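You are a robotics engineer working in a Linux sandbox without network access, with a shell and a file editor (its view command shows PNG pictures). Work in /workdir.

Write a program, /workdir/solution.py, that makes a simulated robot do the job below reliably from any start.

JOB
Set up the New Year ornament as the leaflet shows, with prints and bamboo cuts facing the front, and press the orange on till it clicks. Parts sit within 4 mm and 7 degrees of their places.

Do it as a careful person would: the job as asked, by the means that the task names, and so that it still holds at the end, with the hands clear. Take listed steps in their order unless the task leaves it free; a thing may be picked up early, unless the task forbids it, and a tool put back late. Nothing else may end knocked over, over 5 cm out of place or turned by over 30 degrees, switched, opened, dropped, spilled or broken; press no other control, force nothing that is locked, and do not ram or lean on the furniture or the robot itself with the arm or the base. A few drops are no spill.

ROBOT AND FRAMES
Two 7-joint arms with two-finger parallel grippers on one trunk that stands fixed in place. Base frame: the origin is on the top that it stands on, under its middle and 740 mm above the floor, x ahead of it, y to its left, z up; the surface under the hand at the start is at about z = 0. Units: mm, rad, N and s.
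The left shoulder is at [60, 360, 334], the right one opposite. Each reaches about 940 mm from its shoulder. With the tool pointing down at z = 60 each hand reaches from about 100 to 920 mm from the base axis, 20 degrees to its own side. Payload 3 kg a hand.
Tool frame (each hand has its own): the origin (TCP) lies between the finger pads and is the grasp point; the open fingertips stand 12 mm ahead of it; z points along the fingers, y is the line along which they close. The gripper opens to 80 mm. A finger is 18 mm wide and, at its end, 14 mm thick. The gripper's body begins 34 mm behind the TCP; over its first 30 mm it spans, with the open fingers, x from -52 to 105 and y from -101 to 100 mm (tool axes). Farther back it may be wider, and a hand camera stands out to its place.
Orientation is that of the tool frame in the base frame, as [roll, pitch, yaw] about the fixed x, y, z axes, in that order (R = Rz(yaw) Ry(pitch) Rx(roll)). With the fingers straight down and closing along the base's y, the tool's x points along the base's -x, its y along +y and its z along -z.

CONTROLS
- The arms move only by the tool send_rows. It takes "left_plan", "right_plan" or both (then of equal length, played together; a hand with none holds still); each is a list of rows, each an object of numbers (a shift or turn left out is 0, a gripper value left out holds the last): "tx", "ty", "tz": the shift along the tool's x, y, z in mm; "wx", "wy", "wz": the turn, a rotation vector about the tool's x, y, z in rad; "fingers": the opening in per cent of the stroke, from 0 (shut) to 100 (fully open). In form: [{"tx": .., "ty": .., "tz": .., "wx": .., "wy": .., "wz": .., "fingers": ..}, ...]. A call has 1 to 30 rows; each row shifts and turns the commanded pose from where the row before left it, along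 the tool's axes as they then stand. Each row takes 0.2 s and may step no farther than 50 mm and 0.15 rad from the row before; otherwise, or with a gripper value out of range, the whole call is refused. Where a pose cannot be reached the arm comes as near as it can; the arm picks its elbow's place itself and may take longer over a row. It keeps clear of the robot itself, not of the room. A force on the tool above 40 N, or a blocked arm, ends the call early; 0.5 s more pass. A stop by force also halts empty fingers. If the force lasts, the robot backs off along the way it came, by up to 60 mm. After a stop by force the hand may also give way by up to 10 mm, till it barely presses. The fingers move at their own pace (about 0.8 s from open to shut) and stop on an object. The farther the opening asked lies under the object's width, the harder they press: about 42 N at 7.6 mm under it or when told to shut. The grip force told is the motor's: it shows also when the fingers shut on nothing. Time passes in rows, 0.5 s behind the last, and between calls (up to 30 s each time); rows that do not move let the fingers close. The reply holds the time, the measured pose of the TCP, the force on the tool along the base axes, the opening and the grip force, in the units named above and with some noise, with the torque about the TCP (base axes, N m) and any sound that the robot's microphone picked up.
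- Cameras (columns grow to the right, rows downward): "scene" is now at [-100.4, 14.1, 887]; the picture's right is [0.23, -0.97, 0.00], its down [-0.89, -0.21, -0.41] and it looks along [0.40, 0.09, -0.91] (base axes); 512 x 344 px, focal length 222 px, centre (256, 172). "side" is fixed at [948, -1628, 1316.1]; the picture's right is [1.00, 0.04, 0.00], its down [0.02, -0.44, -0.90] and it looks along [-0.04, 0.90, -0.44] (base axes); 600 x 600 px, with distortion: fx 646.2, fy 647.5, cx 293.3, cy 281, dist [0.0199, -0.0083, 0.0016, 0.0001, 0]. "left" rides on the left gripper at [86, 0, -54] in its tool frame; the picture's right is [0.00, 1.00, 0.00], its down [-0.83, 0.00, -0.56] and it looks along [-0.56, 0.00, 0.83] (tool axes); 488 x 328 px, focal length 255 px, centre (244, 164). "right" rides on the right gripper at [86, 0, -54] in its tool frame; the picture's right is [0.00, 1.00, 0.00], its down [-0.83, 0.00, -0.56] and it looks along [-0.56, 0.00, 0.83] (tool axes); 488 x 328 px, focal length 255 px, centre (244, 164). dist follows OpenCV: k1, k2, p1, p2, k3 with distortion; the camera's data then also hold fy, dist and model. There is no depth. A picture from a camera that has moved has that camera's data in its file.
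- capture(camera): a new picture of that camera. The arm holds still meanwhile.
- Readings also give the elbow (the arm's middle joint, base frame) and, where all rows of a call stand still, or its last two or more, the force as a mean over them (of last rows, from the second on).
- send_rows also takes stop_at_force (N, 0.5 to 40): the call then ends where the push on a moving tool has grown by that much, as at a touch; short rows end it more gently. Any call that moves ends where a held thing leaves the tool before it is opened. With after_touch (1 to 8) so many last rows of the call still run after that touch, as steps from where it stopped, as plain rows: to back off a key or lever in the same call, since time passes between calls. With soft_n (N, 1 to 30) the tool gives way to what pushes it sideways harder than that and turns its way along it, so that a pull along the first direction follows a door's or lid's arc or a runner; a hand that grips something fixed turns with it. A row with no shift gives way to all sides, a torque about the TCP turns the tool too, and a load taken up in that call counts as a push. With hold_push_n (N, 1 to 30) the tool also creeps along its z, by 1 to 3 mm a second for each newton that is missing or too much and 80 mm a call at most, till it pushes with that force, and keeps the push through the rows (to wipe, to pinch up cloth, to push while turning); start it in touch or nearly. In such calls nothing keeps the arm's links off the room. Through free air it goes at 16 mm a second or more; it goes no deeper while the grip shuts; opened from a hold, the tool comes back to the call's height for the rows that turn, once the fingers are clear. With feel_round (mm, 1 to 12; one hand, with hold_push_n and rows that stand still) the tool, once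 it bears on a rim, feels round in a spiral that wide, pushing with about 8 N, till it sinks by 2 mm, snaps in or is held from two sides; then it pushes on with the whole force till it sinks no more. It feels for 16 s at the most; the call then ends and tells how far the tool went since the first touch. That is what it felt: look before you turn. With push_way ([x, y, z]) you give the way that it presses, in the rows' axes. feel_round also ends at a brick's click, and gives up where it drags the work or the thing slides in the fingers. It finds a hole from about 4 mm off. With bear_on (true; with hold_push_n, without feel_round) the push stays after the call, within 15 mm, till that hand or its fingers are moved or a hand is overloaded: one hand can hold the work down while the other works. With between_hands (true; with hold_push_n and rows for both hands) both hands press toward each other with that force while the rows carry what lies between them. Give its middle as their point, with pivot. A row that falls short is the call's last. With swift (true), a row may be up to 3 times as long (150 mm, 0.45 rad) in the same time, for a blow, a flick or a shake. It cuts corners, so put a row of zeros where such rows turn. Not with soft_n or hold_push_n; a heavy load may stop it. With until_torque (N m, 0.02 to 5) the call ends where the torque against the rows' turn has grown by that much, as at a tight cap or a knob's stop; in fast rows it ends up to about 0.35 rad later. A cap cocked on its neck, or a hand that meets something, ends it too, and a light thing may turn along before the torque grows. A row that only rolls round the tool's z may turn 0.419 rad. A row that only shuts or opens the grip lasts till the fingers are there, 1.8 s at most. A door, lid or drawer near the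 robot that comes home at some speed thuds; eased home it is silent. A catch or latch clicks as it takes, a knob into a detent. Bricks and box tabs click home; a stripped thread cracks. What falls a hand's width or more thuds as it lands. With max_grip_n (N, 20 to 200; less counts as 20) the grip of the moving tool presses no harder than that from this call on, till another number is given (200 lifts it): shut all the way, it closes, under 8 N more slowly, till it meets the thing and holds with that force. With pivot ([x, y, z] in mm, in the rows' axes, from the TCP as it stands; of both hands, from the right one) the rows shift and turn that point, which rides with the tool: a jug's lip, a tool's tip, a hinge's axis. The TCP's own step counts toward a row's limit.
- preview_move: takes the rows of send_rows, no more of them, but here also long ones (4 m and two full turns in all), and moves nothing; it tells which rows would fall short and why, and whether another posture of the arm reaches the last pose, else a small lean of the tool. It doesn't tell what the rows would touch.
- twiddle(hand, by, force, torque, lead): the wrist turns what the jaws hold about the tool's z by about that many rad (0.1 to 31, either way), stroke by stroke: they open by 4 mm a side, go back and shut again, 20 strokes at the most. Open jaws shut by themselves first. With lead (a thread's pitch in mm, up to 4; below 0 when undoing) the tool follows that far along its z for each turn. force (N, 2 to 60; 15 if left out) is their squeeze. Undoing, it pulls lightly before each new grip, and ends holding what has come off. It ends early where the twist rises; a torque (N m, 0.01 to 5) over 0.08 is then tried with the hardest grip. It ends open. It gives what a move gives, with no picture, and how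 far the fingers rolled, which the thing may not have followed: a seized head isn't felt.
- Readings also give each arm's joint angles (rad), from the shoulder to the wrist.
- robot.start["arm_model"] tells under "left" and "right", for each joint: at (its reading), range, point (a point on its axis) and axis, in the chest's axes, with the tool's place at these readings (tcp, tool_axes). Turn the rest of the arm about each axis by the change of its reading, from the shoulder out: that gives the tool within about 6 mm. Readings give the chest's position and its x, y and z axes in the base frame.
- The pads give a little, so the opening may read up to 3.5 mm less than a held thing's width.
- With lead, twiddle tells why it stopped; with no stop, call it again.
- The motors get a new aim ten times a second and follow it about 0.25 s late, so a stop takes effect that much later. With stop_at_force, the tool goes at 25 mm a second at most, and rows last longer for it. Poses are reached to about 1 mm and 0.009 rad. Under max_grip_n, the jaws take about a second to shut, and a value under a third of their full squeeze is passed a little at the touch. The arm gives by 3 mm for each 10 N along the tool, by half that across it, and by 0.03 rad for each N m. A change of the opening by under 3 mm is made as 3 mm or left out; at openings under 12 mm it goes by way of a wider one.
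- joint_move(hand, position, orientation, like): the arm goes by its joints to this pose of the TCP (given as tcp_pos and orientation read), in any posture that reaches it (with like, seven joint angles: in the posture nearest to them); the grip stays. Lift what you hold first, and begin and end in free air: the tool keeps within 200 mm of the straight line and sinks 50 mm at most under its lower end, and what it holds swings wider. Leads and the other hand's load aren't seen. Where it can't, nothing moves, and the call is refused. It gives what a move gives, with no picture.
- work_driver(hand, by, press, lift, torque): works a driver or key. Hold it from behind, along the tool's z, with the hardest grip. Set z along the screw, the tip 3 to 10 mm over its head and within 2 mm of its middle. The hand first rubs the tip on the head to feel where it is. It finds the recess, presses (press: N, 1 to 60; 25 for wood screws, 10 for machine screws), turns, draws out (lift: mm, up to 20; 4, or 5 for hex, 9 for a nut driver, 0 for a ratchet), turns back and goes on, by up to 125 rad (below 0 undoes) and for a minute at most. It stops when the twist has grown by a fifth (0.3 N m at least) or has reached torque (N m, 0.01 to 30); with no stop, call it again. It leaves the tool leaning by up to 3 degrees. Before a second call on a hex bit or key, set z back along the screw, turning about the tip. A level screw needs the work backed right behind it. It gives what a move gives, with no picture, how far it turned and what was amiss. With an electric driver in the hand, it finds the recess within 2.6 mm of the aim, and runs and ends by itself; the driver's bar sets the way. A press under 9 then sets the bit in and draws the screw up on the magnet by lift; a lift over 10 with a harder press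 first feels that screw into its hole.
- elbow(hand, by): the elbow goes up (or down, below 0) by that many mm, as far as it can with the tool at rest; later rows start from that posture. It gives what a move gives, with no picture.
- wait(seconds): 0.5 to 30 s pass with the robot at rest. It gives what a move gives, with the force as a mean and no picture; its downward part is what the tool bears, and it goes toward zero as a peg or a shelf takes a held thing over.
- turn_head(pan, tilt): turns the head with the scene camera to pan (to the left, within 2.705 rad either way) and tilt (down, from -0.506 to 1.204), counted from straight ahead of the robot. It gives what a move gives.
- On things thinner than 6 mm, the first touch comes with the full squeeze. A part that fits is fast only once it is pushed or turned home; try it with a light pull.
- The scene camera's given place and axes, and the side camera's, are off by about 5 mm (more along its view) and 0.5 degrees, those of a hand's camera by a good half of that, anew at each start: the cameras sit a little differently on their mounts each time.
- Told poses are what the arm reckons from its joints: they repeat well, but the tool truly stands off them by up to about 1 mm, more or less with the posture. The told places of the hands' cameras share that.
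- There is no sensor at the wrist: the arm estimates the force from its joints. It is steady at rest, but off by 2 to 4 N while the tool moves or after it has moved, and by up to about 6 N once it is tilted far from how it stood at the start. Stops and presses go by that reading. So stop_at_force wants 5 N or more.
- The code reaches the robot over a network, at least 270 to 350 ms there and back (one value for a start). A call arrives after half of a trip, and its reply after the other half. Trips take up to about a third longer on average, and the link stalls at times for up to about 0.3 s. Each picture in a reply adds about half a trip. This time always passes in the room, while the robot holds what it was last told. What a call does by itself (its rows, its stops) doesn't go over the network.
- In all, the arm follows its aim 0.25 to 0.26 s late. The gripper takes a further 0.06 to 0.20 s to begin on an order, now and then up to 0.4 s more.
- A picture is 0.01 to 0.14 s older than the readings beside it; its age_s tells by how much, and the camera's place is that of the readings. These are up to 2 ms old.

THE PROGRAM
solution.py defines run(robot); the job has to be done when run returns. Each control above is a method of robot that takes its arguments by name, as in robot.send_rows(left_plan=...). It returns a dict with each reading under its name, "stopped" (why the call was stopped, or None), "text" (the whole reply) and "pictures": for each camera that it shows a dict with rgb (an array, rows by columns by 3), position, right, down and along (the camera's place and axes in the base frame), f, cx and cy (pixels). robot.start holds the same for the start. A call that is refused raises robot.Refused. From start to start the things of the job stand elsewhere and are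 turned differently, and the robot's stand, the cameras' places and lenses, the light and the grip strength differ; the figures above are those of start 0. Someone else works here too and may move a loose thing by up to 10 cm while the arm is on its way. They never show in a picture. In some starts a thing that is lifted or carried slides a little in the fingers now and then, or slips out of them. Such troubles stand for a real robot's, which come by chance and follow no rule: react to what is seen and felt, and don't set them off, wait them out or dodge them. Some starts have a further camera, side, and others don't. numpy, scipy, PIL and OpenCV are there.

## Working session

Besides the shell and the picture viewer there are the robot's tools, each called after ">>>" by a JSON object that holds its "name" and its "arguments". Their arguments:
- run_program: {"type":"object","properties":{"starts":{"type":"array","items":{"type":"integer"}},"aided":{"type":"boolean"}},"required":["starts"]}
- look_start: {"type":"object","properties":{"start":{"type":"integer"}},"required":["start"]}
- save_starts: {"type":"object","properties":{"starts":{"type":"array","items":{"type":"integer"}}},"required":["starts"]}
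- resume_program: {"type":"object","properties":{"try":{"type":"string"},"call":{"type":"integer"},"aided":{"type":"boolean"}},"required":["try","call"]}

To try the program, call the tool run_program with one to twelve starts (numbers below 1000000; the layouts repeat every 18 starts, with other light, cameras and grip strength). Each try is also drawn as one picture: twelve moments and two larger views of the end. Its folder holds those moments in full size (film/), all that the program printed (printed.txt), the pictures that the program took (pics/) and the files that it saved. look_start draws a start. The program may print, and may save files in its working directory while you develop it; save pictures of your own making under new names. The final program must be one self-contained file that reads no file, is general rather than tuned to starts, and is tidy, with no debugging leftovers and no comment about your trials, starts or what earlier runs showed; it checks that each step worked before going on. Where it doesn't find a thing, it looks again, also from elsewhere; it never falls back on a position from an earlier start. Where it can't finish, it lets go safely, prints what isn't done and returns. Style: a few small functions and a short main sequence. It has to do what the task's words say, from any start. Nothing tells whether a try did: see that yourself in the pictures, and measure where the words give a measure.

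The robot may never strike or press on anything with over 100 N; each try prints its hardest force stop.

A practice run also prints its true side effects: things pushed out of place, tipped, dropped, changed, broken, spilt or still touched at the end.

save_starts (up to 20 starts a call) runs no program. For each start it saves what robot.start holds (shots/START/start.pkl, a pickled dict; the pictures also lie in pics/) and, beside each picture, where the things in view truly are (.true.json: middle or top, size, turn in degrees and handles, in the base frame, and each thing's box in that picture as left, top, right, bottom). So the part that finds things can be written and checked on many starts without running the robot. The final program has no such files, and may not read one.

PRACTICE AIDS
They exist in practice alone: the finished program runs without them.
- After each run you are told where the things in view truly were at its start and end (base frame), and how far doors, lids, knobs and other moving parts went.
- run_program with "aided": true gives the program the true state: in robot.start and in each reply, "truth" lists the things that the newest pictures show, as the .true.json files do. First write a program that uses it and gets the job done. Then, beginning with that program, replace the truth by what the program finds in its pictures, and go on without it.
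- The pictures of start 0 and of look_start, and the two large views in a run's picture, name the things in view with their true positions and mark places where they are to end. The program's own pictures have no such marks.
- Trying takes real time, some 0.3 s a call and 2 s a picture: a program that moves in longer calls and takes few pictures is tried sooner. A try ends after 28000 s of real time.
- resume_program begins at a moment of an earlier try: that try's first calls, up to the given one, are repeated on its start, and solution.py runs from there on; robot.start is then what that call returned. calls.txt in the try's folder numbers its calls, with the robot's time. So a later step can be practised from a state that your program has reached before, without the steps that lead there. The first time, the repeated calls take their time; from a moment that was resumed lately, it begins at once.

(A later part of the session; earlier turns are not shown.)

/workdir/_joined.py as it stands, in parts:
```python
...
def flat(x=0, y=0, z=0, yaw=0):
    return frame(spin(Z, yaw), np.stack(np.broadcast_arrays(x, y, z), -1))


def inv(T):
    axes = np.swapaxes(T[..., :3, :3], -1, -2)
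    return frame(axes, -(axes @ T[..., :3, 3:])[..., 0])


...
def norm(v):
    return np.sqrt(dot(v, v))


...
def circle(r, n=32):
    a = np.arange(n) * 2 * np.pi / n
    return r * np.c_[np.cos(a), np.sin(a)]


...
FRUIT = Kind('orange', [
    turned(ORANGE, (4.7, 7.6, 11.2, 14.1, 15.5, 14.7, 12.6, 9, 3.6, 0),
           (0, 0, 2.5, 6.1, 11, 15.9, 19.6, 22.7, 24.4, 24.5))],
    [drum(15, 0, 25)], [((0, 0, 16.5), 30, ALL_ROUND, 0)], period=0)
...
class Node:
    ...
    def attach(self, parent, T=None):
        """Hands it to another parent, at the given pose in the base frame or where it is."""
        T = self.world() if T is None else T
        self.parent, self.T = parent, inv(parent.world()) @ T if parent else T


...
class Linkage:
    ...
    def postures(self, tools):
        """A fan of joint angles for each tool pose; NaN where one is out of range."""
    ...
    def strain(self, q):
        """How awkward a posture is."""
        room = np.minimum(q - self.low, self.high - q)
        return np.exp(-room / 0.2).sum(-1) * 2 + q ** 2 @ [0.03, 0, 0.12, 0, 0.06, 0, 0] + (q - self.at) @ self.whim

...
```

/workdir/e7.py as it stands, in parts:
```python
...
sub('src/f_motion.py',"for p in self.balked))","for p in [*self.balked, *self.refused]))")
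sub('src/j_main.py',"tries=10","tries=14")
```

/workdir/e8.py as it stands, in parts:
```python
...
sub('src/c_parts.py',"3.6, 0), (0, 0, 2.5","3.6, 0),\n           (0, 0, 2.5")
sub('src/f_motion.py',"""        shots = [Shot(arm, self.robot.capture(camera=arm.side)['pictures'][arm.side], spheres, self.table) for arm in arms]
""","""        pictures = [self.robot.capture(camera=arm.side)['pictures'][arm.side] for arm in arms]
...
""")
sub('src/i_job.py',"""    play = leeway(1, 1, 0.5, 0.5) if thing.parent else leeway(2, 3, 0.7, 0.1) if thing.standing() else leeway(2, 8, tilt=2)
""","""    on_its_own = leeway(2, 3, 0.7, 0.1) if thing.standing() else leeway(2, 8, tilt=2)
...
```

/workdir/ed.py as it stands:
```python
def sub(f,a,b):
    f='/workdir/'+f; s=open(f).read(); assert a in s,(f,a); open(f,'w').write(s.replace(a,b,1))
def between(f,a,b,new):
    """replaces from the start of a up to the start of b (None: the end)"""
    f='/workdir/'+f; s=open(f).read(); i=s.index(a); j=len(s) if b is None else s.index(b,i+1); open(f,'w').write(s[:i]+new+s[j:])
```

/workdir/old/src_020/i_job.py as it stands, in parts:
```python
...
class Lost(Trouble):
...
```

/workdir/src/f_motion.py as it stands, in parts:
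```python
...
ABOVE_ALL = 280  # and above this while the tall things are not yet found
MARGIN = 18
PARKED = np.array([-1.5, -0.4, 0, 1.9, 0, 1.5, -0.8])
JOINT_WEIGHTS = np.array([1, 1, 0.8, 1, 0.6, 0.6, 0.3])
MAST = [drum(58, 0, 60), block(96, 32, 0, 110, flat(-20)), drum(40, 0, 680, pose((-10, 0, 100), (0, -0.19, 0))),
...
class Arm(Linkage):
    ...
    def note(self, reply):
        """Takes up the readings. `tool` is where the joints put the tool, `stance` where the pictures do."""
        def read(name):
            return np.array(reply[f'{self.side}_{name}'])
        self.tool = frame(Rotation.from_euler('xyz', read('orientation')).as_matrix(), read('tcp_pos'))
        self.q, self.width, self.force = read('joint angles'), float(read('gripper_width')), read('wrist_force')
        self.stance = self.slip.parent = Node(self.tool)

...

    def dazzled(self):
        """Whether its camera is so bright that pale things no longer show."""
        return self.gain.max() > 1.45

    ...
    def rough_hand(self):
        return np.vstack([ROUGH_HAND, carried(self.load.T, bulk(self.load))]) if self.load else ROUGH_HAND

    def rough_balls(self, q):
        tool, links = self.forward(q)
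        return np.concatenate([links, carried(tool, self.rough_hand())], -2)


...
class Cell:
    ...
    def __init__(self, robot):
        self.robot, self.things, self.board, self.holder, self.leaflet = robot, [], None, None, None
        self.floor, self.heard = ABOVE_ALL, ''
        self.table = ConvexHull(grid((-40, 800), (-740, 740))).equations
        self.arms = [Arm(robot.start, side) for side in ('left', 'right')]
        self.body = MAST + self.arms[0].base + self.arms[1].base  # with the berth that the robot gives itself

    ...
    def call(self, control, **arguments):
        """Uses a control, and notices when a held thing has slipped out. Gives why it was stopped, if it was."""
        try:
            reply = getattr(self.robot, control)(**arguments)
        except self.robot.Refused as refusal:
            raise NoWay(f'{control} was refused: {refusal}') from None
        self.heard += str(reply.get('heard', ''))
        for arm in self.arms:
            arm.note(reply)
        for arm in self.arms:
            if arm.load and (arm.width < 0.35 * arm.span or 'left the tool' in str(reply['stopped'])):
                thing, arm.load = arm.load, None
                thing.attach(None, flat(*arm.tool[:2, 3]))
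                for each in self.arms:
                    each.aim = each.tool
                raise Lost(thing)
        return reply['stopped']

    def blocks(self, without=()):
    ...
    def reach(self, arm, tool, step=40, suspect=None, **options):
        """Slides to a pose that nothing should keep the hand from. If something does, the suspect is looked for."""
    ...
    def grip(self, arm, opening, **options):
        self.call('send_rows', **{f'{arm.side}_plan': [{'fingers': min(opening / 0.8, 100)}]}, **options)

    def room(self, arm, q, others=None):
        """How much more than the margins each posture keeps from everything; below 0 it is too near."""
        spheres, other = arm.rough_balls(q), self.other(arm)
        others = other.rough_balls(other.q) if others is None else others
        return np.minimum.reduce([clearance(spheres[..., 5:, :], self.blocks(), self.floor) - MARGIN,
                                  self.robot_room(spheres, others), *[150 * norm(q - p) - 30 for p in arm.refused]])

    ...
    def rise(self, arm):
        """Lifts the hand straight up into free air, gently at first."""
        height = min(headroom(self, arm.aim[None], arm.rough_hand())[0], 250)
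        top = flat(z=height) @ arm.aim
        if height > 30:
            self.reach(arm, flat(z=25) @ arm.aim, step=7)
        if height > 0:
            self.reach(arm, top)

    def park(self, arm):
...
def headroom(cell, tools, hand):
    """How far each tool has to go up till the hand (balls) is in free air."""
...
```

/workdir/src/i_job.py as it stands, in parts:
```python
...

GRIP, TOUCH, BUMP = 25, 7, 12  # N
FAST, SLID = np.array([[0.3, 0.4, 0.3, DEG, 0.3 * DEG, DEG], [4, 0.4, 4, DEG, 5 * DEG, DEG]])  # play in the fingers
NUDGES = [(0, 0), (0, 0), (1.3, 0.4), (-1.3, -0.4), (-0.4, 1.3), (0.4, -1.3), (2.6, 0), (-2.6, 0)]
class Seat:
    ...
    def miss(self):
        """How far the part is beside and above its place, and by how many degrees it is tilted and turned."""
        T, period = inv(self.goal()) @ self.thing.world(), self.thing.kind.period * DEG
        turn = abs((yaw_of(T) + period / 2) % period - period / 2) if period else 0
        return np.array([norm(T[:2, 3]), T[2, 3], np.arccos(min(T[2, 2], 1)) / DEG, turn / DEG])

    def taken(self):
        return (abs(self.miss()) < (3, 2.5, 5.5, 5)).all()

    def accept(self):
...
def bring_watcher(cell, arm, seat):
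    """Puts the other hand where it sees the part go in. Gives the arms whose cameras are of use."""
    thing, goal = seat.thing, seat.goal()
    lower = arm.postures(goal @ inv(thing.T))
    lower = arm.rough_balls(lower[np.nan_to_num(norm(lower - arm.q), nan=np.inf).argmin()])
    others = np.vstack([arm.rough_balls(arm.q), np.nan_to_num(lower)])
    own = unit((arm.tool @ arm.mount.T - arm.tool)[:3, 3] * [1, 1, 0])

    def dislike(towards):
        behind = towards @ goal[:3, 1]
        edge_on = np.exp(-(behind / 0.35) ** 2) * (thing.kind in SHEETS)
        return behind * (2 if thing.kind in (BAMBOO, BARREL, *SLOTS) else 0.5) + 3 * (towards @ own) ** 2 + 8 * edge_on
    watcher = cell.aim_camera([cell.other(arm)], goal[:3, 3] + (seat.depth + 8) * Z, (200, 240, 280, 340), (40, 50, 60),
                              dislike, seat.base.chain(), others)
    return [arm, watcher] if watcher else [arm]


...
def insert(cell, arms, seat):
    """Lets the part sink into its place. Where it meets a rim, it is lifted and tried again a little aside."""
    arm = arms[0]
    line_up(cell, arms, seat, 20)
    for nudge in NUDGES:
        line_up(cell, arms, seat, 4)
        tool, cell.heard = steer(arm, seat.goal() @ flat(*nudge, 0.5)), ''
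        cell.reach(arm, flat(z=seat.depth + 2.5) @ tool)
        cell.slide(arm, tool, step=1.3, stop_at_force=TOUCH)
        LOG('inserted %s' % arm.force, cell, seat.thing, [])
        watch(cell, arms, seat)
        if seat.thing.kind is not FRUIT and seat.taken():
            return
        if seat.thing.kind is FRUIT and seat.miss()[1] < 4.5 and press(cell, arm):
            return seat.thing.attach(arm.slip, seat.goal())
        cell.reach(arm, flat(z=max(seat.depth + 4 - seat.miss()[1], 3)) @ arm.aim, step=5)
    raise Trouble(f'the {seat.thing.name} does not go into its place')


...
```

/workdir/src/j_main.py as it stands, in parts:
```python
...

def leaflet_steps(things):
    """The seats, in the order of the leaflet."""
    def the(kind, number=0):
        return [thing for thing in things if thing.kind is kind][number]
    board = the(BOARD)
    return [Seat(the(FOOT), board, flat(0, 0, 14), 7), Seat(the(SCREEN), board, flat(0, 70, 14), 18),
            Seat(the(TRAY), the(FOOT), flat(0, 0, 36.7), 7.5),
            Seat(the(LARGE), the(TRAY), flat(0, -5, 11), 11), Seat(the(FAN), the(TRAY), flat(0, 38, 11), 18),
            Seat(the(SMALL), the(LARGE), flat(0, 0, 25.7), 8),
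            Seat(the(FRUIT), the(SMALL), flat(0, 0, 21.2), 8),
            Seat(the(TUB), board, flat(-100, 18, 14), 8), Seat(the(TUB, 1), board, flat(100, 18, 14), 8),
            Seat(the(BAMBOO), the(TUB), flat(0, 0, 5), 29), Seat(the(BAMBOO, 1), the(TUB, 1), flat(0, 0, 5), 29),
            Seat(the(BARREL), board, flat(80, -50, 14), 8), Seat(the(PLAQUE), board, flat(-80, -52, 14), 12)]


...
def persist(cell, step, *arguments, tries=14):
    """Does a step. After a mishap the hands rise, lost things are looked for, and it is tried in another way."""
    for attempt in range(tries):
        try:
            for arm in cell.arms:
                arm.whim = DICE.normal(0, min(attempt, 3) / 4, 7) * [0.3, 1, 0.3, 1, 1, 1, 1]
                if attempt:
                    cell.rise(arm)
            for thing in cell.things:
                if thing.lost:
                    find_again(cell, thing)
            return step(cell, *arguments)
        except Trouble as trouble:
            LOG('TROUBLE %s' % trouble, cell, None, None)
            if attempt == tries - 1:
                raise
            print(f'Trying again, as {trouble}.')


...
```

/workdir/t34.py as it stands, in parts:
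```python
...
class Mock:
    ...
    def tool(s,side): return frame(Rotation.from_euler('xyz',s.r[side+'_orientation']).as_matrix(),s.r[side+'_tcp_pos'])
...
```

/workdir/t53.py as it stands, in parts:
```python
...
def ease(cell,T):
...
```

```bash
cd /workdir && python - <<'E'
from ed import sub
f='src/f_motion.py'
sub(f,"""        self.floor, self.heard = ABOVE_ALL, ''
""","""        self.floor, self.heard, self.clock = ABOVE_ALL, '', robot.start['clock']
""")
sub(f,"""        self.heard += str(reply.get('heard', ''))
        for arm in self.arms:
            arm.note(reply)
        for arm in self.arms:
            if arm.load and (arm.width < 0.35 * arm.span or 'left the tool' in str(reply['stopped'])):
                thing, arm.load = arm.load, None
                thing.attach(None, flat(*arm.tool[:2, 3]))
                for each in self.arms:
                    each.aim = each.tool
                raise Lost(thing)
        return reply['stopped']
""","""        self.heard, self.clock = self.heard + str(reply.get('heard', '')), reply['clock']
        for arm in self.arms:
            arm.note(reply)
        for arm in self.arms:
            if arm.load and arm.width < 0.35 * arm.span:
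                self.lose_load(arm)
            if arm.load and 'left the tool' in str(reply['stopped']):
                self.grip(arm, 0)  # it may still hang in the fingers
        return reply['stopped']

    def lose_load(self, arm):
        thing, arm.load = arm.load, None
        thing.attach(None, flat(*arm.tool[:2, 3]))
        self.grip(arm, arm.width + 14)
        for each in self.arms:
            each.aim = each.tool
        raise Lost(thing)
""")
sub(f,'''        """Lifts the hand straight up into free air, gently at first."""
        height = min(headroom(self, arm.aim[None], arm.rough_hand())[0], 250)
        top = flat(z=height) @ arm.aim
        if height > 30:
            self.reach(arm, flat(z=25) @ arm.aim, step=7)
        if height > 0:
            self.reach(arm, top)
''','''        """Lifts the hand into free air, gently at first. Where the arm does not get straight up, it goes aslant."""
        height = min(headroom(self, arm.aim[None], arm.rough_hand())[0], 250)
        top = flat(z=height) @ arm.aim
        try:
            if height > 30:
                self.reach(arm, flat(z=25) @ arm.aim, step=7)
            if height > 0:
                self.reach(arm, top)
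        except NoWay:
            self.reach(arm, self.beside(arm, top), step=5, stop_at_force=TOUCH)

    def beside(self, arm, tool):
        """The pose a little beside this one at which the arm has the most room and ease."""
        tools = flat(*circle(25, 16).T) @ tool
        Q = arm.nearest(arm.postures(tools))
        worth = self.room(arm, np.nan_to_num(Q)) - 10 * arm.strain(Q)
        return tools[np.nan_to_num(worth, nan=-np.inf).argmax()]
''')
sub(f,'''    def dazzled(self):''','''    def nearest(self, Q):
        """Of each fan of postures, the one that is most like the present one."""
        best = np.nan_to_num(norm(Q - self.q), nan=np.inf).argmin(-1)
        return np.take_along_axis(Q, best[..., None, None], -2)[..., 0, :]

    def dazzled(self):''')
sub(f,"MARGIN = 18\n","MARGIN = 18\nGRIP, TOUCH, BUMP = 25, 7, 12  # N\n")
f='src/i_job.py'
sub(f,"GRIP, TOUCH, BUMP = 25, 7, 12  # N\n","")
sub(f,'''    lower = arm.postures(goal @ inv(thing.T))
    lower = arm.rough_balls(lower[np.nan_to_num(norm(lower - arm.q), nan=np.inf).argmin()])
''','''    lower = arm.rough_balls(arm.nearest(arm.postures(goal @ inv(thing.T))))
''')
sub(f,'''    def taken(self):
        return (abs(self.miss()) < (3, 2.5, 5.5, 5)).all()
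''','''    def taken(self, above=2.5):
        return (abs(self.miss()) < (3, above, 5.5, 5)).all()
''')
sub(f,'''    """Lets the part sink into its place. Where it meets a rim, it is lifted and tried again a little aside."""
''','''    """Lets the part sink into its place. Where it meets a rim, it is lifted and tried again a little aside.

    A part that hangs askew in the fingers sinks the last bit only once it is let go, so later tries ask for less."""
''')
sub(f,"    for nudge in NUDGES:\n","    for attempt, nudge in enumerate(NUDGES):\n")
sub(f,"        if seat.thing.kind is not FRUIT and seat.taken():","        if seat.thing.kind is not FRUIT and seat.taken(min(2.5 + 4 * attempt, 0.6 * seat.depth)):")
f='src/j_main.py'
sub(f,'''    for attempt in range(tries):
        try:''','''    deadline = cell.clock + PATIENCE
    for attempt in range(tries):
        try:''')
sub(f,"            if attempt == tries - 1:","            if attempt == tries - 1 or cell.clock > deadline:")
sub(f,"def leaflet_steps(things):","PATIENCE = 1500  # s for one step\n\n\ndef leaflet_steps(things):")
E
cat dev_resume.py; cat dev_slip.py; sed -n 440,475p runs/039_start195/calls.txt | tr '\n' ';'
```

```text
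_STATE={'things': [('board', [[0.09749609276782185, 0.9952359070399384, 3.511989143835557e-05, 421.43621790989965], [-0.9952358928583721, 0.09749608517120728, 0.00017590534209130525, -50.5212291086748], [0.0001716432607625327, -5.210266006363004e-05, 0.9999999839119526, 0.016891145521647773], [0.0, 0.0, 0.0, 1.0]]), ('holder', [[0.23599589812784516, 0.9717540497483399, 5.3521324523302766e-05, 477.32083815865184], [-0.9717540507566078, 0.2359958993618337, -1.795894548696672e-05, -462.9070038426244], [-3.0082491122083005e-05, -4.777132643775271e-05, 0.999999998406472, -0.00010685805547669617], [0.0, 0.0, 0.0, 1.0]]), ('screen', [[0.09581532494246371, 0.9953959493327579, -0.0025154637998433906, 491.5015045847963], [-0.9953480777010847, 0.09578451152705783, -0.010369742923006381, -42.39921028864021], [-0.010081057629850418, 0.0034973423454384, 0.9999430688162155, 14.012376190459985], [0.0, 0.0, 0.0, 1.0]]), ('fan', [[0.09239323521963595, 0.9957219757077365, 0.0011122852141386408, 460.0819724964267], [-0.9957204098875451, 0.09239063335026196, 0.0021991367783267637, -47.41718386331594], [0.00208696408236649, -0.0013107104509740362, 0.99999696330492, 61.71820702922321], [0.0, 0.0, 0.0, 1.0]]), ('plaque', [[0.23599589812784516, 0.9717540497483399, 5.3521324523302766e-05, 462.3283987244685], [-0.9717540507566078, 0.2359958993618337, -1.795894548696672e-05, -528.2922675404398], [-3.0082491122083005e-05, -4.777132643775271e-05, 0.999999998406472, 7.999521319522107], [0.0, 0.0, 0.0, 1.0]]), ('leaflet', [[-0.23275761306958645, 0.9725347767254352, 4.022134090432591e-05, 675.9460836943841], [-0.972534777554654, -0.23275761277610832, -1.1894796501719335e-05, -51.56300031845191], [-2.2062799684491635e-06, -4.188525727102719e-05, 0.9999999991203785, 0.0015491967122115654], [0.0, 0.0, 0.0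, 1.0]]), ('tray', [[0.09529944499469852, 0.9954486466564715, 8.748439429525559e-05, 422.101772168149], [-0.9954486502425259, 0.0952994466036289, -1.4400946753391223e-05, -51.00479316390985], [-2.2672617319026676e-05, -8.571381998550012e-05, 0.9999999960695501, 50.720190491879215], [0.0, 0.0, 0.0, 1.0]]), ('foot', [[0.09572211369932242, 0.9954080935165062, 6.565651225290873e-05, 421.74479691653414], [-0.9954080953956437, 0.09572211504525935, -1.7665898767726514e-05, -51.253379653769386], [-2.3869558831981566e-05, -6.366400664154328e-05, 0.9999999976885708, 14.017175827289053], [0.0, 0.0, 0.0, 1.0]]), ('large mochi', [[0.09743309644554345, 0.995242075766421, 4.838609773574117e-05, 416.55032656809317], [-0.9952420768329173, 0.097433097041514, -1.0110796684835627e-05, -51.424664651489046], [-1.4777097636414859e-05, -4.717075417182463e-05, 0.9999999987782864, 61.7229803286162], [0.0, 0.0, 0.0, 1.0]]), ('small mochi', [[0.10084073611699473, 0.9949025808301111, 2.443433224234888e-05, 417.6091484792811], [-0.9949025808429756, 0.10084073664756639, -2.1550316469898896e-05, -51.95155015631914], [-2.3904441536417956e-05, -2.213663043271007e-05, 0.9999999994692885, 87.42480994957403], [0.0, 0.0, 0.0, 1.0]]), ('orange', [[0.09533752703126107, 0.9954450037130578, -2.285631947353474e-05, 418.2733849470582], [-0.9954450039462223, 0.09533752717926304, 5.473048068751889e-06, -51.99467409807699], [7.62718333414327e-06, 2.2230422160324424e-05, 0.9999999997238468, 108.62482537345005], [0.0, 0.0, 0.0, 1.0]]), ('bamboo', [[0.08918099690861994, 0.9960154365221517, 2.5089389618996022e-20, 429.0863110836988], [-0.9960154365221409, 0.0891809969086203, 2.017423935757862e-19, 51.05193935512714], [-1.9333647052477697e-19, 4.4266233883764943e-20, 1.0000000000000027, 19.014798350216815], [0.0, 0.0, 0.0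, 1.0]]), ('bamboo', [[0.18785105777154035, 0.9593428922997972, -0.21064946021286568, 213.20371540000315], [0.04549242662664719, 0.20573910545414212, 0.9775489039462666, -346.19007827948207], [0.9811434243849015, -0.19321655074239255, -0.004994527553213025, 12.036261472327391], [0.0, 0.0, 0.0, 1.0]]), ('barrel', [[-0.9702727790964593, -0.24201391311253426, -2.0958236507358005e-06, 215.14633512183107], [0.24201391311077725, -0.9702727790985832, 1.0587025243276653e-06, -213.19027861955573], [-2.2897413788346182e-06, 5.200117576111531e-07, 0.9999999999972433, 0.007023277806861372], [0.0, 0.0, 0.0, 1.0]]), ('tub', [[0.10295929378077602, 0.9946855700996737, -2.143979535485096e-05, 429.8497549900769], [-0.9946855699558768, 0.10295929430980647, 2.5234547062122388e-05, 50.66586853748893], [2.7307866030575985e-05, 1.872772391788332e-05, 0.9999999994517778, 14.014798350216802], [0.0, 0.0, 0.0, 1.0]]), ('tub', [[0.10292283327112384, 0.9946893436247043, -8.421005896976878e-06, 449.22862209702583], [-0.9946893436596239, 0.10292283327755342, 3.3259162335636545e-07, -148.39434441405604], [1.19753912949519e-06, 8.342053556419647e-06, 0.9999999999644892, 14.017157737796696], [0.0, 0.0, 0.0, 1.0]])], 'cams': {'left': ([[-0.00012834056711535517, -0.8240841561708155, -0.566467375121404, 84.04393659767936], [0.9999804045742182, 0.0034397089157484984, -0.005230570729514835, -1.5538869009108678], [0.006258913346609697, -0.5664569462464111, 0.8240675664367026, -52.987698190834436], [0.0, 0.0, 0.0, 1.0]], [1.0168472528457642, 0.9790967702865601, 0.950819730758667]), 'right': ([[-0.0003322123838535159, -0.8251863075387018, -0.5648605557883944, 84.25773234615939], [0.9999990692354114, -0.0010216255535473561, 0.0009043282246252232, 1.5716624335256246], [-0.0013233152464658953, -0.5648597296071568,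 0.8251858788811689, -50.12228051662311], [0.0, 0.0, 0.0, 1.0]], [0.9379650950431824, 0.8859087228775024, 0.8332747220993042])}, 'table': [[-0.9828721869343219, -0.18428853505018536, -91.22282484984174], [-1.0, 0.0, -45.0], [1.0, -0.0, -795.0], [0.9805806756909201, 0.19611613513818404, -853.1051878511005], [0.7682212795973759, 0.6401843996644798, -923.7860887158445], [-0.7071067811865475, 0.7071067811865475, -466.6904755831213], [-0.9805806756909202, 0.19611613513818404, -94.13574486632834], [0.0, 1.0, -735.0], [0.1414213562373095, 0.9899494936611665, -784.8885271170677], [0.9805806756909201, -0.19611613513818404, -853.1051878511005], [0.7071067811865475, -0.7071067811865475, -912.1677477306462], [-0.0, -1.0, -735.0], [0.19611613513818404, -0.9805806756909201, -806.0373154179364]], 'model': {'left': {'at': [0.55135, 0.35744, 0.09006, 1.72212, -0.03805, 1.0636, 0.6545], 'range': [[-2.86234, 2.86234], [-1.72788, 1.72788], [-2.86234, 2.86234], [0.10472, 3.03687], [-2.86234, 2.86234], [-0.57596, 3.12414], [-3.64774, 2.07694]], 'point': [[60.0, 360.0, 0.0], [60.0, 360.0, 0.0], [154.2, 302.1, 296.1], [215.8, 255.4, 267.3], [516.0, 29.4, 152.9], [516.0, 29.4, 152.9], [586.0, -24.0, 45.9]], 'axis': [[0.0, 0.0, -1.0], [0.5238, 0.8518, 0.0], [-0.298, 0.1832, -0.9368], [0.5935, 0.8042, -0.0315], [-0.6942, 0.5313, 0.4856], [0.6086, 0.7935, 0.0017], [-0.0012, -0.0013, 1.0]], 'slides': [False, False, False, False, False, False, False], 'tcp': [586.1, -23.8, -54.1], 'tool_axes': [[-1.0, -0.0003, -0.0012], [-0.0003, 1.0, 0.0013], [0.0012, 0.0013, -1.0]]}, 'right': {'at': [-0.37542, -0.63774, 0.02618, 2.72935, 0.0178, 1.04999, -0.36355], 'range': [[-2.86234, 2.86234], [-1.72788, 1.72788], [-2.86234, 2.86234], [0.10472, 3.03687], [-2.86234, 2.86234], [-0.57596, 3.12414], [-3.64774, 2.07694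]], 'point': [[60.0, -360.0, 0.0], [60.0, -360.0, 0.0], [-115.1, -291.0, 253.9], [-52.6, -313.3, 303.0], [297.6, -444.9, 183.5], [297.6, -444.9, 183.5], [379.9, -476.2, 76.5]], 'axis': [[0.0, 0.0, 1.0], [0.3667, 0.9304, 0.0], [-0.554, 0.2183, 0.8034], [0.347, 0.9377, -0.0156], [0.8108, -0.3083, -0.4976], [0.3553, 0.9347, -0.0001], [0.0, -0.0002, -1.0]], 'slides': [False, False, False, False, False, False, False], 'tcp': [379.9, -476.2, -23.5], 'tool_axes': [[-1.0, -0.0002, 0.0], [-0.0002, 1.0, -0.0001], [0.0, -0.0002, -1.0]]}}}
def survey(cell):
    K={k.name:k for k in (BOARD,HOLDER,LEAFLET,FOOT,SCREEN,TRAY,LARGE,FAN,SMALL,FRUIT,TUB,BAMBOO,BARREL,PLAQUE)}
    things=cell.things=[Thing(K[a],np.array(b)) for a,b in _STATE['things']]
    pass
    cell.board,cell.holder,cell.leaflet=things[0],things[1],things[5]; cell.floor=FREE_AIR; cell.table=np.array(_STATE['table'])
    for a in cell.arms: a.mount.T,a.gain=np.array(_STATE['cams'][a.side][0]),np.float32(_STATE['cams'][a.side][1])
    for t in things[2:5]:
        if slot_seat(cell,t).taken(): t.attach(cell.holder)
    for s in leaflet_steps(things)[:10]: s.thing.attach(s.base); assert s.taken(),s.thing.name
def make_room(cell): pass
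_run1=run
def run(robot):
    pics={s:robot.capture(camera=s)['pictures'][s] for s in ('left','right')}
    robot.start=dict(robot.wait(seconds=.5),pictures=pics,arm_model=_STATE['model']); _run1(robot)
LAY={0: [('lacquer board', 237.0, 103.0, 0.0, 134.0), ('offering stand foot', 373.0, 465.0, 0.0, -117.0), ('offering tray', 219.0, 346.0, 0.0, 119.0), ('large mochi', 464.0, 295.0, 0.0, -24.0), ('straw tub', 586.0, -82.0, 0.0, -31.0), ('bamboo bundle', 274.0, -147.0, 0.0, -79.0), ('straw tub', 298.0, -339.0, 0.0, -119.0), ('bamboo bundle', 233.0, -220.0, 0.0, -162.0), ('sake barrel', 577.0, -204.0, 0.0, 145.0), ('gold screen', 486.0, -228.0, 8.0, -87.0), ('red fan', 423.0, -181.0, 8.0, -87.0), ('greeting plaque', 429.0, -291.0, 8.0, -87.0), ('toy orange', 440.0, 376.0, 0.0, -154.0), ('leaflet', 677.0, 204.0, 0.0, -102.0), ('ornament holder', 456.0, -230.0, 0.0, -87.0), ('small mochi', 248.0, 544.0, 0.0, -31.0)], 1: [('lacquer board', 345.0, 164.0, 0.0, -99.0), ('offering stand foot', 505.0, 140.0, 0.0, -22.0), ('offering tray', 225.0, 422.0, 0.0, 59.0), ('large mochi', 559.0, 248.0, 0.0, 92.0), ('small mochi', 474.0, 515.0, 0.0, 101.0), ('straw tub', 166.0, 18.0, 0.0, -146.0), ('bamboo bundle', 294.0, -84.0, 0.0, -80.0), ('straw tub', 187.0, -103.0, 0.0, -59.0), ('bamboo bundle', 368.0, -160.0, 0.0, -124.0), ('sake barrel', 251.0, -38.0, 0.0, 94.0), ('gold screen', 559.0, -174.0, 8.0, -75.0), ('red fan', 488.0, -142.0, 8.0, -75.0), ('greeting plaque', 517.0, -248.0, 8.0, -75.0), ('toy orange', 412.0, 354.0, 0.0, -52.0), ('leaflet', 718.0, 320.0, 0.0, -89.0), ('ornament holder', 530.0, -182.0, 0.0, -75.0)], 2: [('lacquer board', 421.0, -51.0, 0.0, -84.0), ('offering stand foot', 236.0, -64.0, 0.0, -5.0), ('offering tray', 116.0, 150.0, 0.0, -7.0), ('large mochi', 452.0, 185.0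, 0.0, -74.0), ('small mochi', 381.0, 338.0, 0.0, -171.0), ('straw tub', 136.0, -43.0, 0.0, -42.0), ('bamboo bundle', 252.0, -367.0, 0.0, -58.0), ('straw tub', 346.0, -317.0, 0.0, -119.0), ('bamboo bundle', 350.0, -401.0, 0.0, -155.0), ('sake barrel', 215.0, -213.0, 0.0, 167.0), ('gold screen', 506.0, -455.0, 8.0, -76.0), ('red fan', 436.0, -421.0, 8.0, -76.0), ('greeting plaque', 462.0, -528.0, 8.0, -76.0), ('leaflet', 675.0, -51.0, 0.0, -103.0), ('ornament holder', 477.0, -462.0, 0.0, -76.0), ('toy orange', 297.0, 148.0, 0.0, 141.0)], 3: [('lacquer board', 419.0, 36.0, 0.0, 2.0), ('offering stand foot', 341.0, 309.0, 0.0, 145.0), ('offering tray', 328.0, 468.0, 0.0, -136.0), ('large mochi', 307.0, 188.0, 0.0, 45.0), ('small mochi', 110.0, 137.0, 0.0, 126.0), ('straw tub', 237.0, -293.0, 0.0, 50.0), ('bamboo bundle', 310.0, -104.0, 0.0, -63.0), ('straw tub', 187.0, 113.0, 0.0, -147.0), ('bamboo bundle', 282.0, -237.0, 0.0, -143.0), ('sake barrel', 352.0, -226.0, 0.0, 109.0), ('gold screen', 533.0, -197.0, 8.0, -73.0), ('red fan', 461.0, -167.0, 8.0, -73.0), ('greeting plaque', 493.0, -272.0, 8.0, -73.0), ('leaflet', 701.0, 180.0, 0.0, -97.0), ('ornament holder', 504.0, -206.0, 0.0, -73.0), ('toy orange', 438.0, 492.0, 0.0, -165.0)], 4: [('lacquer board', 353.0, 9.0, 0.0, -87.0), ('offering stand foot', 507.0, 78.0, 0.0, -170.0), ('offering tray', 195.0, 221.0, 0.0, 91.0), ('large mochi', 373.0, 398.0, 0.0, 150.0), ('small mochi', 192.0, 66.0, 0.0, -141.0), ('straw tub', 164.0, -22.0, 0.0, -158.0), ('bamboo bundle', 330.0, -242.0, 0.0, -43.0), ('straw tub', 233.0, -364.0, 0.0, 155.0), ('bamboo bundle', 446.0, -254.0, 0.0, -94.0), ('sake barrel', 392.0, -361.0, 0.0, -64.0), ('gold screen', 579.0, -316.0, 8.0, -78.0), ('red fan', 510.0, -280.0, 8.0, -78.0), ('greeting plaque',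 533.0, -387.0, 8.0, -78.0), ('leaflet', 672.0, 174.0, 0.0, -87.0), ('ornament holder', 550.0, -322.0, 0.0, -78.0), ('toy orange', 445.0, 335.0, 0.0, -91.0)], 5: [('lacquer board', 324.0, -8.0, 0.0, -176.0), ('offering stand foot', 169.0, 168.0, 0.0, 64.0), ('offering tray', 470.0, 459.0, 0.0, -174.0), ('large mochi', 260.0, 241.0, 0.0, -11.0), ('small mochi', 329.0, 474.0, 0.0, 23.0), ('straw tub', 255.0, -370.0, 0.0, 30.0), ('bamboo bundle', 299.0, -151.0, 0.0, -63.0), ('straw tub', 258.0, -210.0, 0.0, 136.0), ('bamboo bundle', 312.0, -245.0, 0.0, -164.0), ('sake barrel', 75.0, -72.0, 0.0, -105.0), ('gold screen', 479.0, -311.0, 8.0, -101.0), ('red fan', 429.0, -251.0, 8.0, -101.0), ('greeting plaque', 409.0, -359.0, 8.0, -101.0), ('toy orange', 360.0, 172.0, 0.0, -106.0), ('leaflet', 627.0, 110.0, 0.0, -93.0), ('ornament holder', 450.0, -306.0, 0.0, -101.0)], 6: [('lacquer board', 377.0, 174.0, 0.0, -86.0), ('offering stand foot', 506.0, 522.0, 0.0, -122.0), ('offering tray', 331.0, 576.0, 0.0, 15.0), ('large mochi', 532.0, 59.0, 0.0, -12.0), ('small mochi', 441.0, 656.0, 0.0, -106.0), ('straw tub', 150.0, 169.0, 0.0, 74.0), ('bamboo bundle', 279.0, -7.0, 0.0, -77.0), ('straw tub', 214.0, 248.0, 0.0, 172.0), ('bamboo bundle', 274.0, -56.0, 0.0, -151.0), ('sake barrel', 540.0, -135.0, 0.0, 100.0), ('gold screen', 469.0, -139.0, 8.0, -92.0), ('red fan', 411.0, -86.0, 8.0, -92.0), ('greeting plaque', 406.0, -196.0, 8.0, -92.0), ('toy orange', 516.0, 340.0, 0.0, 47.0), ('leaflet', 711.0, 379.0, 0.0, -92.0), ('ornament holder', 439.0, -137.0, 0.0, -92.0)], 7: [('lacquer board', 166.0, 121.0, 0.0, -84.0), ('offering stand foot', 466.0, 154.0, 0.0, -58.0), ('offering tray', 214.0, 490.0, 0.0, 96.0), ('large mochi', 446.0, 266.0, 0.0, -87.0), ('small mochi', 335.0, 302.0, 0.0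, 165.0), ('straw tub', 62.0, -176.0, 0.0, 149.0), ('bamboo bundle', 231.0, -65.0, 0.0, -49.0), ('straw tub', 151.0, -222.0, 0.0, 111.0), ('bamboo bundle', 251.0, -254.0, 0.0, -151.0), ('gold screen', 457.0, -226.0, 8.0, -73.0), ('red fan', 384.0, -196.0, 8.0, -73.0), ('greeting plaque', 417.0, -301.0, 8.0, -73.0), ('toy orange', 292.0, 385.0, 0.0, -166.0), ('ornament holder', 428.0, -235.0, 0.0, -73.0), ('leaflet', 653.0, 215.0, 0.0, -94.0), ('sake barrel', 316.0, -51.0, 0.0, -114.0)], 8: [('lacquer board', 306.0, 51.0, 0.0, -175.0), ('offering stand foot', 247.0, 282.0, 0.0, -77.0), ('offering tray', 233.0, 450.0, 0.0, 72.0), ('large mochi', 419.0, 381.0, 0.0, -88.0), ('small mochi', 406.0, 240.0, 0.0, 172.0), ('straw tub', 322.0, 195.0, 0.0, -66.0), ('bamboo bundle', 286.0, -131.0, 0.0, -37.0), ('straw tub', 192.0, -111.0, 0.0, -106.0), ('bamboo bundle', 337.0, -188.0, 0.0, -141.0), ('sake barrel', 323.0, -356.0, 0.0, 28.0), ('gold screen', 545.0, -225.0, 8.0, -113.0), ('red fan', 510.0, -155.0, 8.0, -113.0), ('toy orange', 445.0, 482.0, 0.0, -157.0), ('leaflet', 687.0, 192.0, 0.0, -96.0), ('ornament holder', 518.0, -213.0, 0.0, -113.0), ('greeting plaque', 467.0, -256.0, 8.0, -113.0)], 9: [('lacquer board', 372.0, 83.0, 0.0, -95.0), ('offering stand foot', 409.0, 307.0, 0.0, 36.0), ('offering tray', 294.0, 426.0, 0.0, -108.0), ('large mochi', 177.0, 218.0, 0.0, 171.0), ('small mochi', 520.0, 81.0, 0.0, -13.0), ('straw tub', 543.0, -4.0, 0.0, 116.0), ('bamboo bundle', 405.0, -104.0, 0.0, -94.0), ('straw tub', 157.0, 40.0, 0.0, 147.0), ('bamboo bundle', 398.0, -237.0, 0.0, -141.0), ('sake barrel', 353.0, -120.0, 0.0, -119.0), ('gold screen', 585.0, -219.0, 8.0, -79.0), ('red fan', 517.0, -181.0, 8.0, -79.0), ('greeting plaque', 538.0, -290.0, 8.0, -79.0), ('toy orange',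 538.0, 243.0, 0.0, 75.0), ('leaflet', 688.0, 298.0, 0.0, -90.0), ('ornament holder', 556.0, -225.0, 0.0, -79.0)], 10: [('lacquer board', 358.0, 68.0, 0.0, -19.0), ('offering stand foot', 353.0, 278.0, 0.0, 171.0), ('offering tray', 191.0, 521.0, 0.0, 166.0), ('large mochi', 256.0, 257.0, 0.0, 129.0), ('small mochi', 515.0, 283.0, 0.0, 34.0), ('straw tub', 115.0, -174.0, 0.0, -88.0), ('bamboo bundle', 329.0, -115.0, 0.0, -100.0), ('straw tub', 201.0, -214.0, 0.0, 130.0), ('bamboo bundle', 307.0, -180.0, 0.0, -163.0), ('sake barrel', 575.0, -216.0, 0.0, 107.0), ('gold screen', 482.0, -252.0, 8.0, -86.0), ('red fan', 419.0, -206.0, 8.0, -86.0), ('greeting plaque', 426.0, -316.0, 8.0, -86.0), ('toy orange', 442.0, 400.0, 0.0, -79.0), ('leaflet', 683.0, 308.0, 0.0, -90.0), ('ornament holder', 452.0, -254.0, 0.0, -86.0)], 11: [('lacquer board', 240.0, 138.0, 0.0, -171.0), ('offering stand foot', 291.0, 340.0, 0.0, -172.0), ('offering tray', 187.0, 552.0, 0.0, 25.0), ('large mochi', 497.0, 379.0, 0.0, -125.0), ('small mochi', 433.0, 203.0, 0.0, -1.0), ('straw tub', 550.0, 90.0, 0.0, 2.0), ('bamboo bundle', 286.0, -45.0, 0.0, -66.0), ('straw tub', 133.0, -99.0, 0.0, 148.0), ('bamboo bundle', 296.0, -136.0, 0.0, -94.0), ('sake barrel', 194.0, -217.0, 0.0, -161.0), ('gold screen', 467.0, -165.0, 8.0, -90.0), ('red fan', 407.0, -115.0, 8.0, -90.0), ('greeting plaque', 408.0, -225.0, 8.0, -90.0), ('toy orange', 411.0, 439.0, 0.0, -159.0), ('leaflet', 683.0, 274.0, 0.0, -91.0), ('ornament holder', 437.0, -165.0, 0.0, -90.0)], 12: [('lacquer board', 254.0, -71.0, 0.0, -6.0), ('offering stand foot', 312.0, 96.0, 0.0, -30.0), ('offering tray', 472.0, 391.0, 0.0, -35.0), ('large mochi', 219.0, 293.0, 0.0, -119.0), ('small mochi', 214.0, 101.0, 0.0, -134.0), ('straw tub', 548.0, -237.0,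 0.0, 55.0), ('bamboo bundle', 379.0, -247.0, 0.0, -99.0), ('straw tub', 159.0, -235.0, 0.0, -160.0), ('bamboo bundle', 311.0, -265.0, 0.0, -137.0), ('sake barrel', 561.0, -299.0, 0.0, -38.0), ('gold screen', 490.0, -320.0, 8.0, -90.0), ('red fan', 430.0, -270.0, 8.0, -90.0), ('greeting plaque', 430.0, -380.0, 8.0, -90.0), ('toy orange', 399.0, 228.0, 0.0, 144.0), ('leaflet', 586.0, 78.0, 0.0, -102.0), ('ornament holder', 460.0, -320.0, 0.0, -90.0)], 13: [('lacquer board', 349.0, 154.0, 0.0, -88.0), ('offering stand foot', 480.0, 382.0, 0.0, -123.0), ('offering tray', 346.0, 543.0, 0.0, -61.0), ('large mochi', 528.0, 262.0, 0.0, -5.0), ('small mochi', 486.0, 90.0, 0.0, -59.0), ('straw tub', 182.0, 177.0, 0.0, -46.0), ('bamboo bundle', 254.0, -123.0, 0.0, -95.0), ('straw tub', 198.0, 88.0, 0.0, -59.0), ('bamboo bundle', 300.0, -118.0, 0.0, -160.0), ('sake barrel', 599.0, -148.0, 0.0, 61.0), ('gold screen', 472.0, -177.0, 8.0, -92.0), ('red fan', 415.0, -124.0, 8.0, -92.0), ('greeting plaque', 410.0, -234.0, 8.0, -92.0), ('leaflet', 697.0, 305.0, 0.0, -92.0), ('ornament holder', 442.0, -175.0, 0.0, -92.0), ('toy orange', 379.0, 437.0, 0.0, 154.0)], 14: [('lacquer board', 357.0, -121.0, 0.0, 8.0), ('offering stand foot', 200.0, 58.0, 0.0, 104.0), ('offering tray', 418.0, 266.0, 0.0, -113.0), ('large mochi', 511.0, 97.0, 0.0, -157.0), ('small mochi', 249.0, 212.0, 0.0, 32.0), ('straw tub', 203.0, -354.0, 0.0, 108.0), ('bamboo bundle', 300.0, -344.0, 0.0, -29.0), ('straw tub', 260.0, -544.0, 0.0, -3.0), ('bamboo bundle', 275.0, -409.0, 0.0, -140.0), ('sake barrel', 182.0, -544.0, 0.0, 143.0), ('gold screen', 488.0, -381.0, 8.0, -98.0), ('red fan', 436.0, -323.0, 8.0, -98.0), ('greeting plaque', 420.0, -432.0, 8.0, -98.0), ('toy orange', 307.0, 67.0, 0.0, -58.0), ('leaflet', 702.0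, 88.0, 0.0, -89.0), ('ornament holder', 458.0, -377.0, 0.0, -98.0)], 15: [('lacquer board', 320.0, 130.0, 0.0, -90.0), ('offering stand foot', 259.0, 329.0, 0.0, -177.0), ('offering tray', 307.0, 603.0, 0.0, 138.0), ('large mochi', 466.0, 192.0, 0.0, -35.0), ('small mochi', 463.0, 580.0, 0.0, -173.0), ('straw tub', 230.0, -271.0, 0.0, 6.0), ('bamboo bundle', 331.0, -82.0, 0.0, -88.0), ('straw tub', 186.0, 132.0, 0.0, -46.0), ('bamboo bundle', 397.0, -155.0, 0.0, -97.0), ('sake barrel', 185.0, -11.0, 0.0, -171.0), ('gold screen', 503.0, -168.0, 8.0, -91.0), ('red fan', 444.0, -117.0, 8.0, -91.0), ('greeting plaque', 442.0, -227.0, 8.0, -91.0), ('toy orange', 381.0, 342.0, 0.0, -165.0), ('leaflet', 634.0, 353.0, 0.0, -86.0), ('ornament holder', 473.0, -167.0, 0.0, -91.0)], 16: [('lacquer board', 414.0, 126.0, 0.0, 173.0), ('offering stand foot', 282.0, 330.0, 0.0, -95.0), ('offering tray', 207.0, 505.0, 0.0, 9.0), ('large mochi', 391.0, 474.0, 0.0, -127.0), ('small mochi', 155.0, 203.0, 0.0, 17.0), ('straw tub', 261.0, -156.0, 0.0, 159.0), ('bamboo bundle', 278.0, -7.0, 0.0, -66.0), ('straw tub', 228.0, 186.0, 0.0, -143.0), ('bamboo bundle', 300.0, -64.0, 0.0, -138.0), ('sake barrel', 196.0, -37.0, 0.0, -100.0), ('gold screen', 493.0, -176.0, 8.0, -102.0), ('red fan', 445.0, -114.0, 8.0, -102.0), ('greeting plaque', 422.0, -222.0, 8.0, -102.0), ('ornament holder', 464.0, -170.0, 0.0, -102.0), ('leaflet', 695.0, 370.0, 0.0, -83.0), ('toy orange', 305.0, 527.0, 0.0, -9.0)], 17: [('lacquer board', 353.0, 12.0, 0.0, -94.0), ('offering stand foot', 540.0, -51.0, 0.0, -125.0), ('offering tray', 501.0, 324.0, 0.0, 105.0), ('large mochi', 139.0, 168.0, 0.0, -64.0), ('small mochi', 521.0, 53.0, 0.0, -51.0), ('straw tub', 273.0, -323.0, 0.0, -2.0), ('bamboo bundle', 244.0, -257.0,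 0.0, -41.0), ('straw tub', 231.0, -416.0, 0.0, 146.0), ('bamboo bundle', 414.0, -345.0, 0.0, -103.0), ('sake barrel', 151.0, 24.0, 0.0, 114.0), ('gold screen', 565.0, -241.0, 8.0, -80.0), ('red fan', 497.0, -202.0, 8.0, -80.0), ('greeting plaque', 516.0, -310.0, 8.0, -80.0), ('leaflet', 710.0, 145.0, 0.0, -93.0), ('ornament holder', 535.0, -246.0, 0.0, -80.0), ('toy orange', 371.0, 318.0, 0.0, -45.0)]}

import traceback
def LOG(*a): pass
KINDS={'lacquer board':BOARD,'offering stand foot':FOOT,'offering tray':TRAY,'large mochi':LARGE,'small mochi':SMALL,'straw tub':TUB,'bamboo bundle':BAMBOO,'sake barrel':BARREL,'gold screen':SCREEN,'red fan':FAN,'greeting plaque':PLAQUE,'toy orange':FRUIT,'leaflet':LEAFLET,'ornament holder':HOLDER}
log=open('log.txt','w')
def P(*a): print(*a,file=log,flush=True)
def truth(robot,arm,thing,cams=None):
    for cam in cams or (arm.side,'scene','side'):
        try: L=[t for t in robot.capture(camera=cam).get('truth') or [] if KINDS.get(t['name']) is thing.kind]
        except robot.Refused: continue
        c=apply(thing.world(),thing.shape.middle)
        L=[t for t in L if not any(o is not thing and o.kind is thing.kind and norm((o.world()[:3,3]-t['centre'])[:2])<6 for o in ALL)]
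        if L:
            t=min(L,key=lambda t:norm(c-t['centre'])); return t,np.array(t['centre'])-c
    return None,None
def run(robot):
    global ALL
    seen=[(t['name'],*t['centre'][:2]) for t in robot.start['truth']]
    n=max(LAY,key=lambda n:sum(t[:3] in seen for t in LAY[n]))
    cell=Cell(robot); ALL=cell.things=[Thing(KINDS[name],flat(x,y,z,yaw*DEG)) for name,x,y,z,yaw in LAY[n] if name in KINDS]
    for arm in cell.arms:
        cell.grip(arm, 80); cell.reach(arm, flat(z=max(0, 380 - arm.aim[2, 3])) @ arm.aim)
    for arm in cell.arms: cell.park(arm)
    cell.floor=FREE_AIR
    for seat in leaflet_steps(cell.things):
        thing=seat.thing; phase='plan'; arm=None
        try:
            pick=Pick(cell,thing,thing.world())
            if pick.cost==np.inf: continue
            arm=pick.arm; phase='go'; cell.make_way(arm); cell.travel(arm,pick.q); cell.grip(arm,pick.opening)
            t,d=truth(robot,arm,thing)
            if t and norm(d[:2])>4:
                P(thing.name,'MOVED',d.round(),t['yaw']-round(yaw_of(thing.world())/DEG),t['tilt']); thing.T=flat(*t['centre'][:2],t['foot_top_z'][0],t['yaw']*DEG)
                pick=Pick(cell,thing,thing.world())
                if pick.cost==np.inf: continue
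                arm=pick.arm; cell.make_way(arm); cell.travel(arm,pick.q); cell.grip(arm,pick.opening)
            home=thing.world(); phase='down'; cell.reach(arm,flat(z=30)@home@pick.hold); cell.reach(arm,home@pick.hold,stop_at_force=12)
            t,d=truth(robot,arm,thing,[arm.side])
            if t and norm(d[:2])>4: P(thing.name,'MOVED LATE',d.round())
            cell.grip(arm,0,max_grip_n=GRIP)
            if not -4.5<arm.width-pick.width<3 or arm.width<.4: raise Trouble('width %.1f'%arm.width)
            arm.slip.T,arm.load=np.eye(4),thing; thing.attach(arm.slip)
            phase='lift'; cell.reach(arm,flat(z=22)@arm.aim,step=6); phase='rise'; cell.rise(arm); q=arm.q
            phase='carry'; cell.travel(arm,PARKED+[.6,0,0,0,0,0,0]); phase='back'; cell.travel(arm,q)
            t,d=truth(robot,arm,thing,[arm.side])
            if t and (norm(d)>2.2 or t['tilt']>2): P(thing.name,'slid',d.round(),'tilt',t['tilt'])
            phase='lower'; cell.reach(arm,flat(z=25)@home@pick.hold); cell.slide(arm,flat(z=1)@home@pick.hold,step=4,stop_at_force=7)
            thing.attach(None,home)
        except Trouble as e:
            if arm is None: continue
            z=arm.tool[2,3]; cell.call('wait',seconds=2); t,d=truth(robot,arm,thing)
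            P(thing.name,'TROUBLE in',phase,str(e)[:110],'| z %.0f w %.1f'%(z,arm.width),t and (d.round(),t['centre'],'tilt',t['tilt']))
            thing.attach(None,flat(*t['centre'][:2]) if t else flat(-500))
        try:
            arm.load=None; cell.grip(arm,pick.opening); cell.rise(arm)
        except Trouble as e: P('after',e)
    P('end')
440 807.8 s capture;441 815.5 s joint_move;442 816.9 s wait;443 817.2 s capture;444 826.5 s joint_move;445 828.5 s joint_move;446 831.3 s joint_move;447 834.1 s joint_move;448 836.1 s joint_move;449 838.5 s joint_move;450 840.6 s joint_move;451 842.9 s joint_move;452 845.0 s joint_move;453 846.8 s joint_move;454 848.1 s wait;455 848.5 s capture;456 850.4 s joint_move;457 853.6 s joint_move;458 857.1 s joint_move;459 860.6 s joint_move;460 862.0 s wait;461 862.4 s capture;462 868.0 s joint_move;463 870.1 s joint_move;464 872.2 s joint_move;465 874.4 s joint_move;466 876.5 s joint_move;467 877.9 s wait;468 878.2 s capture;469 888.0 s joint_move;470 889.4 s wait;471 889.7 s capture;472 893.1 s joint_move;473 894.5 s wait;474 894.8 s capture;475 897.4 s joint_move;
```

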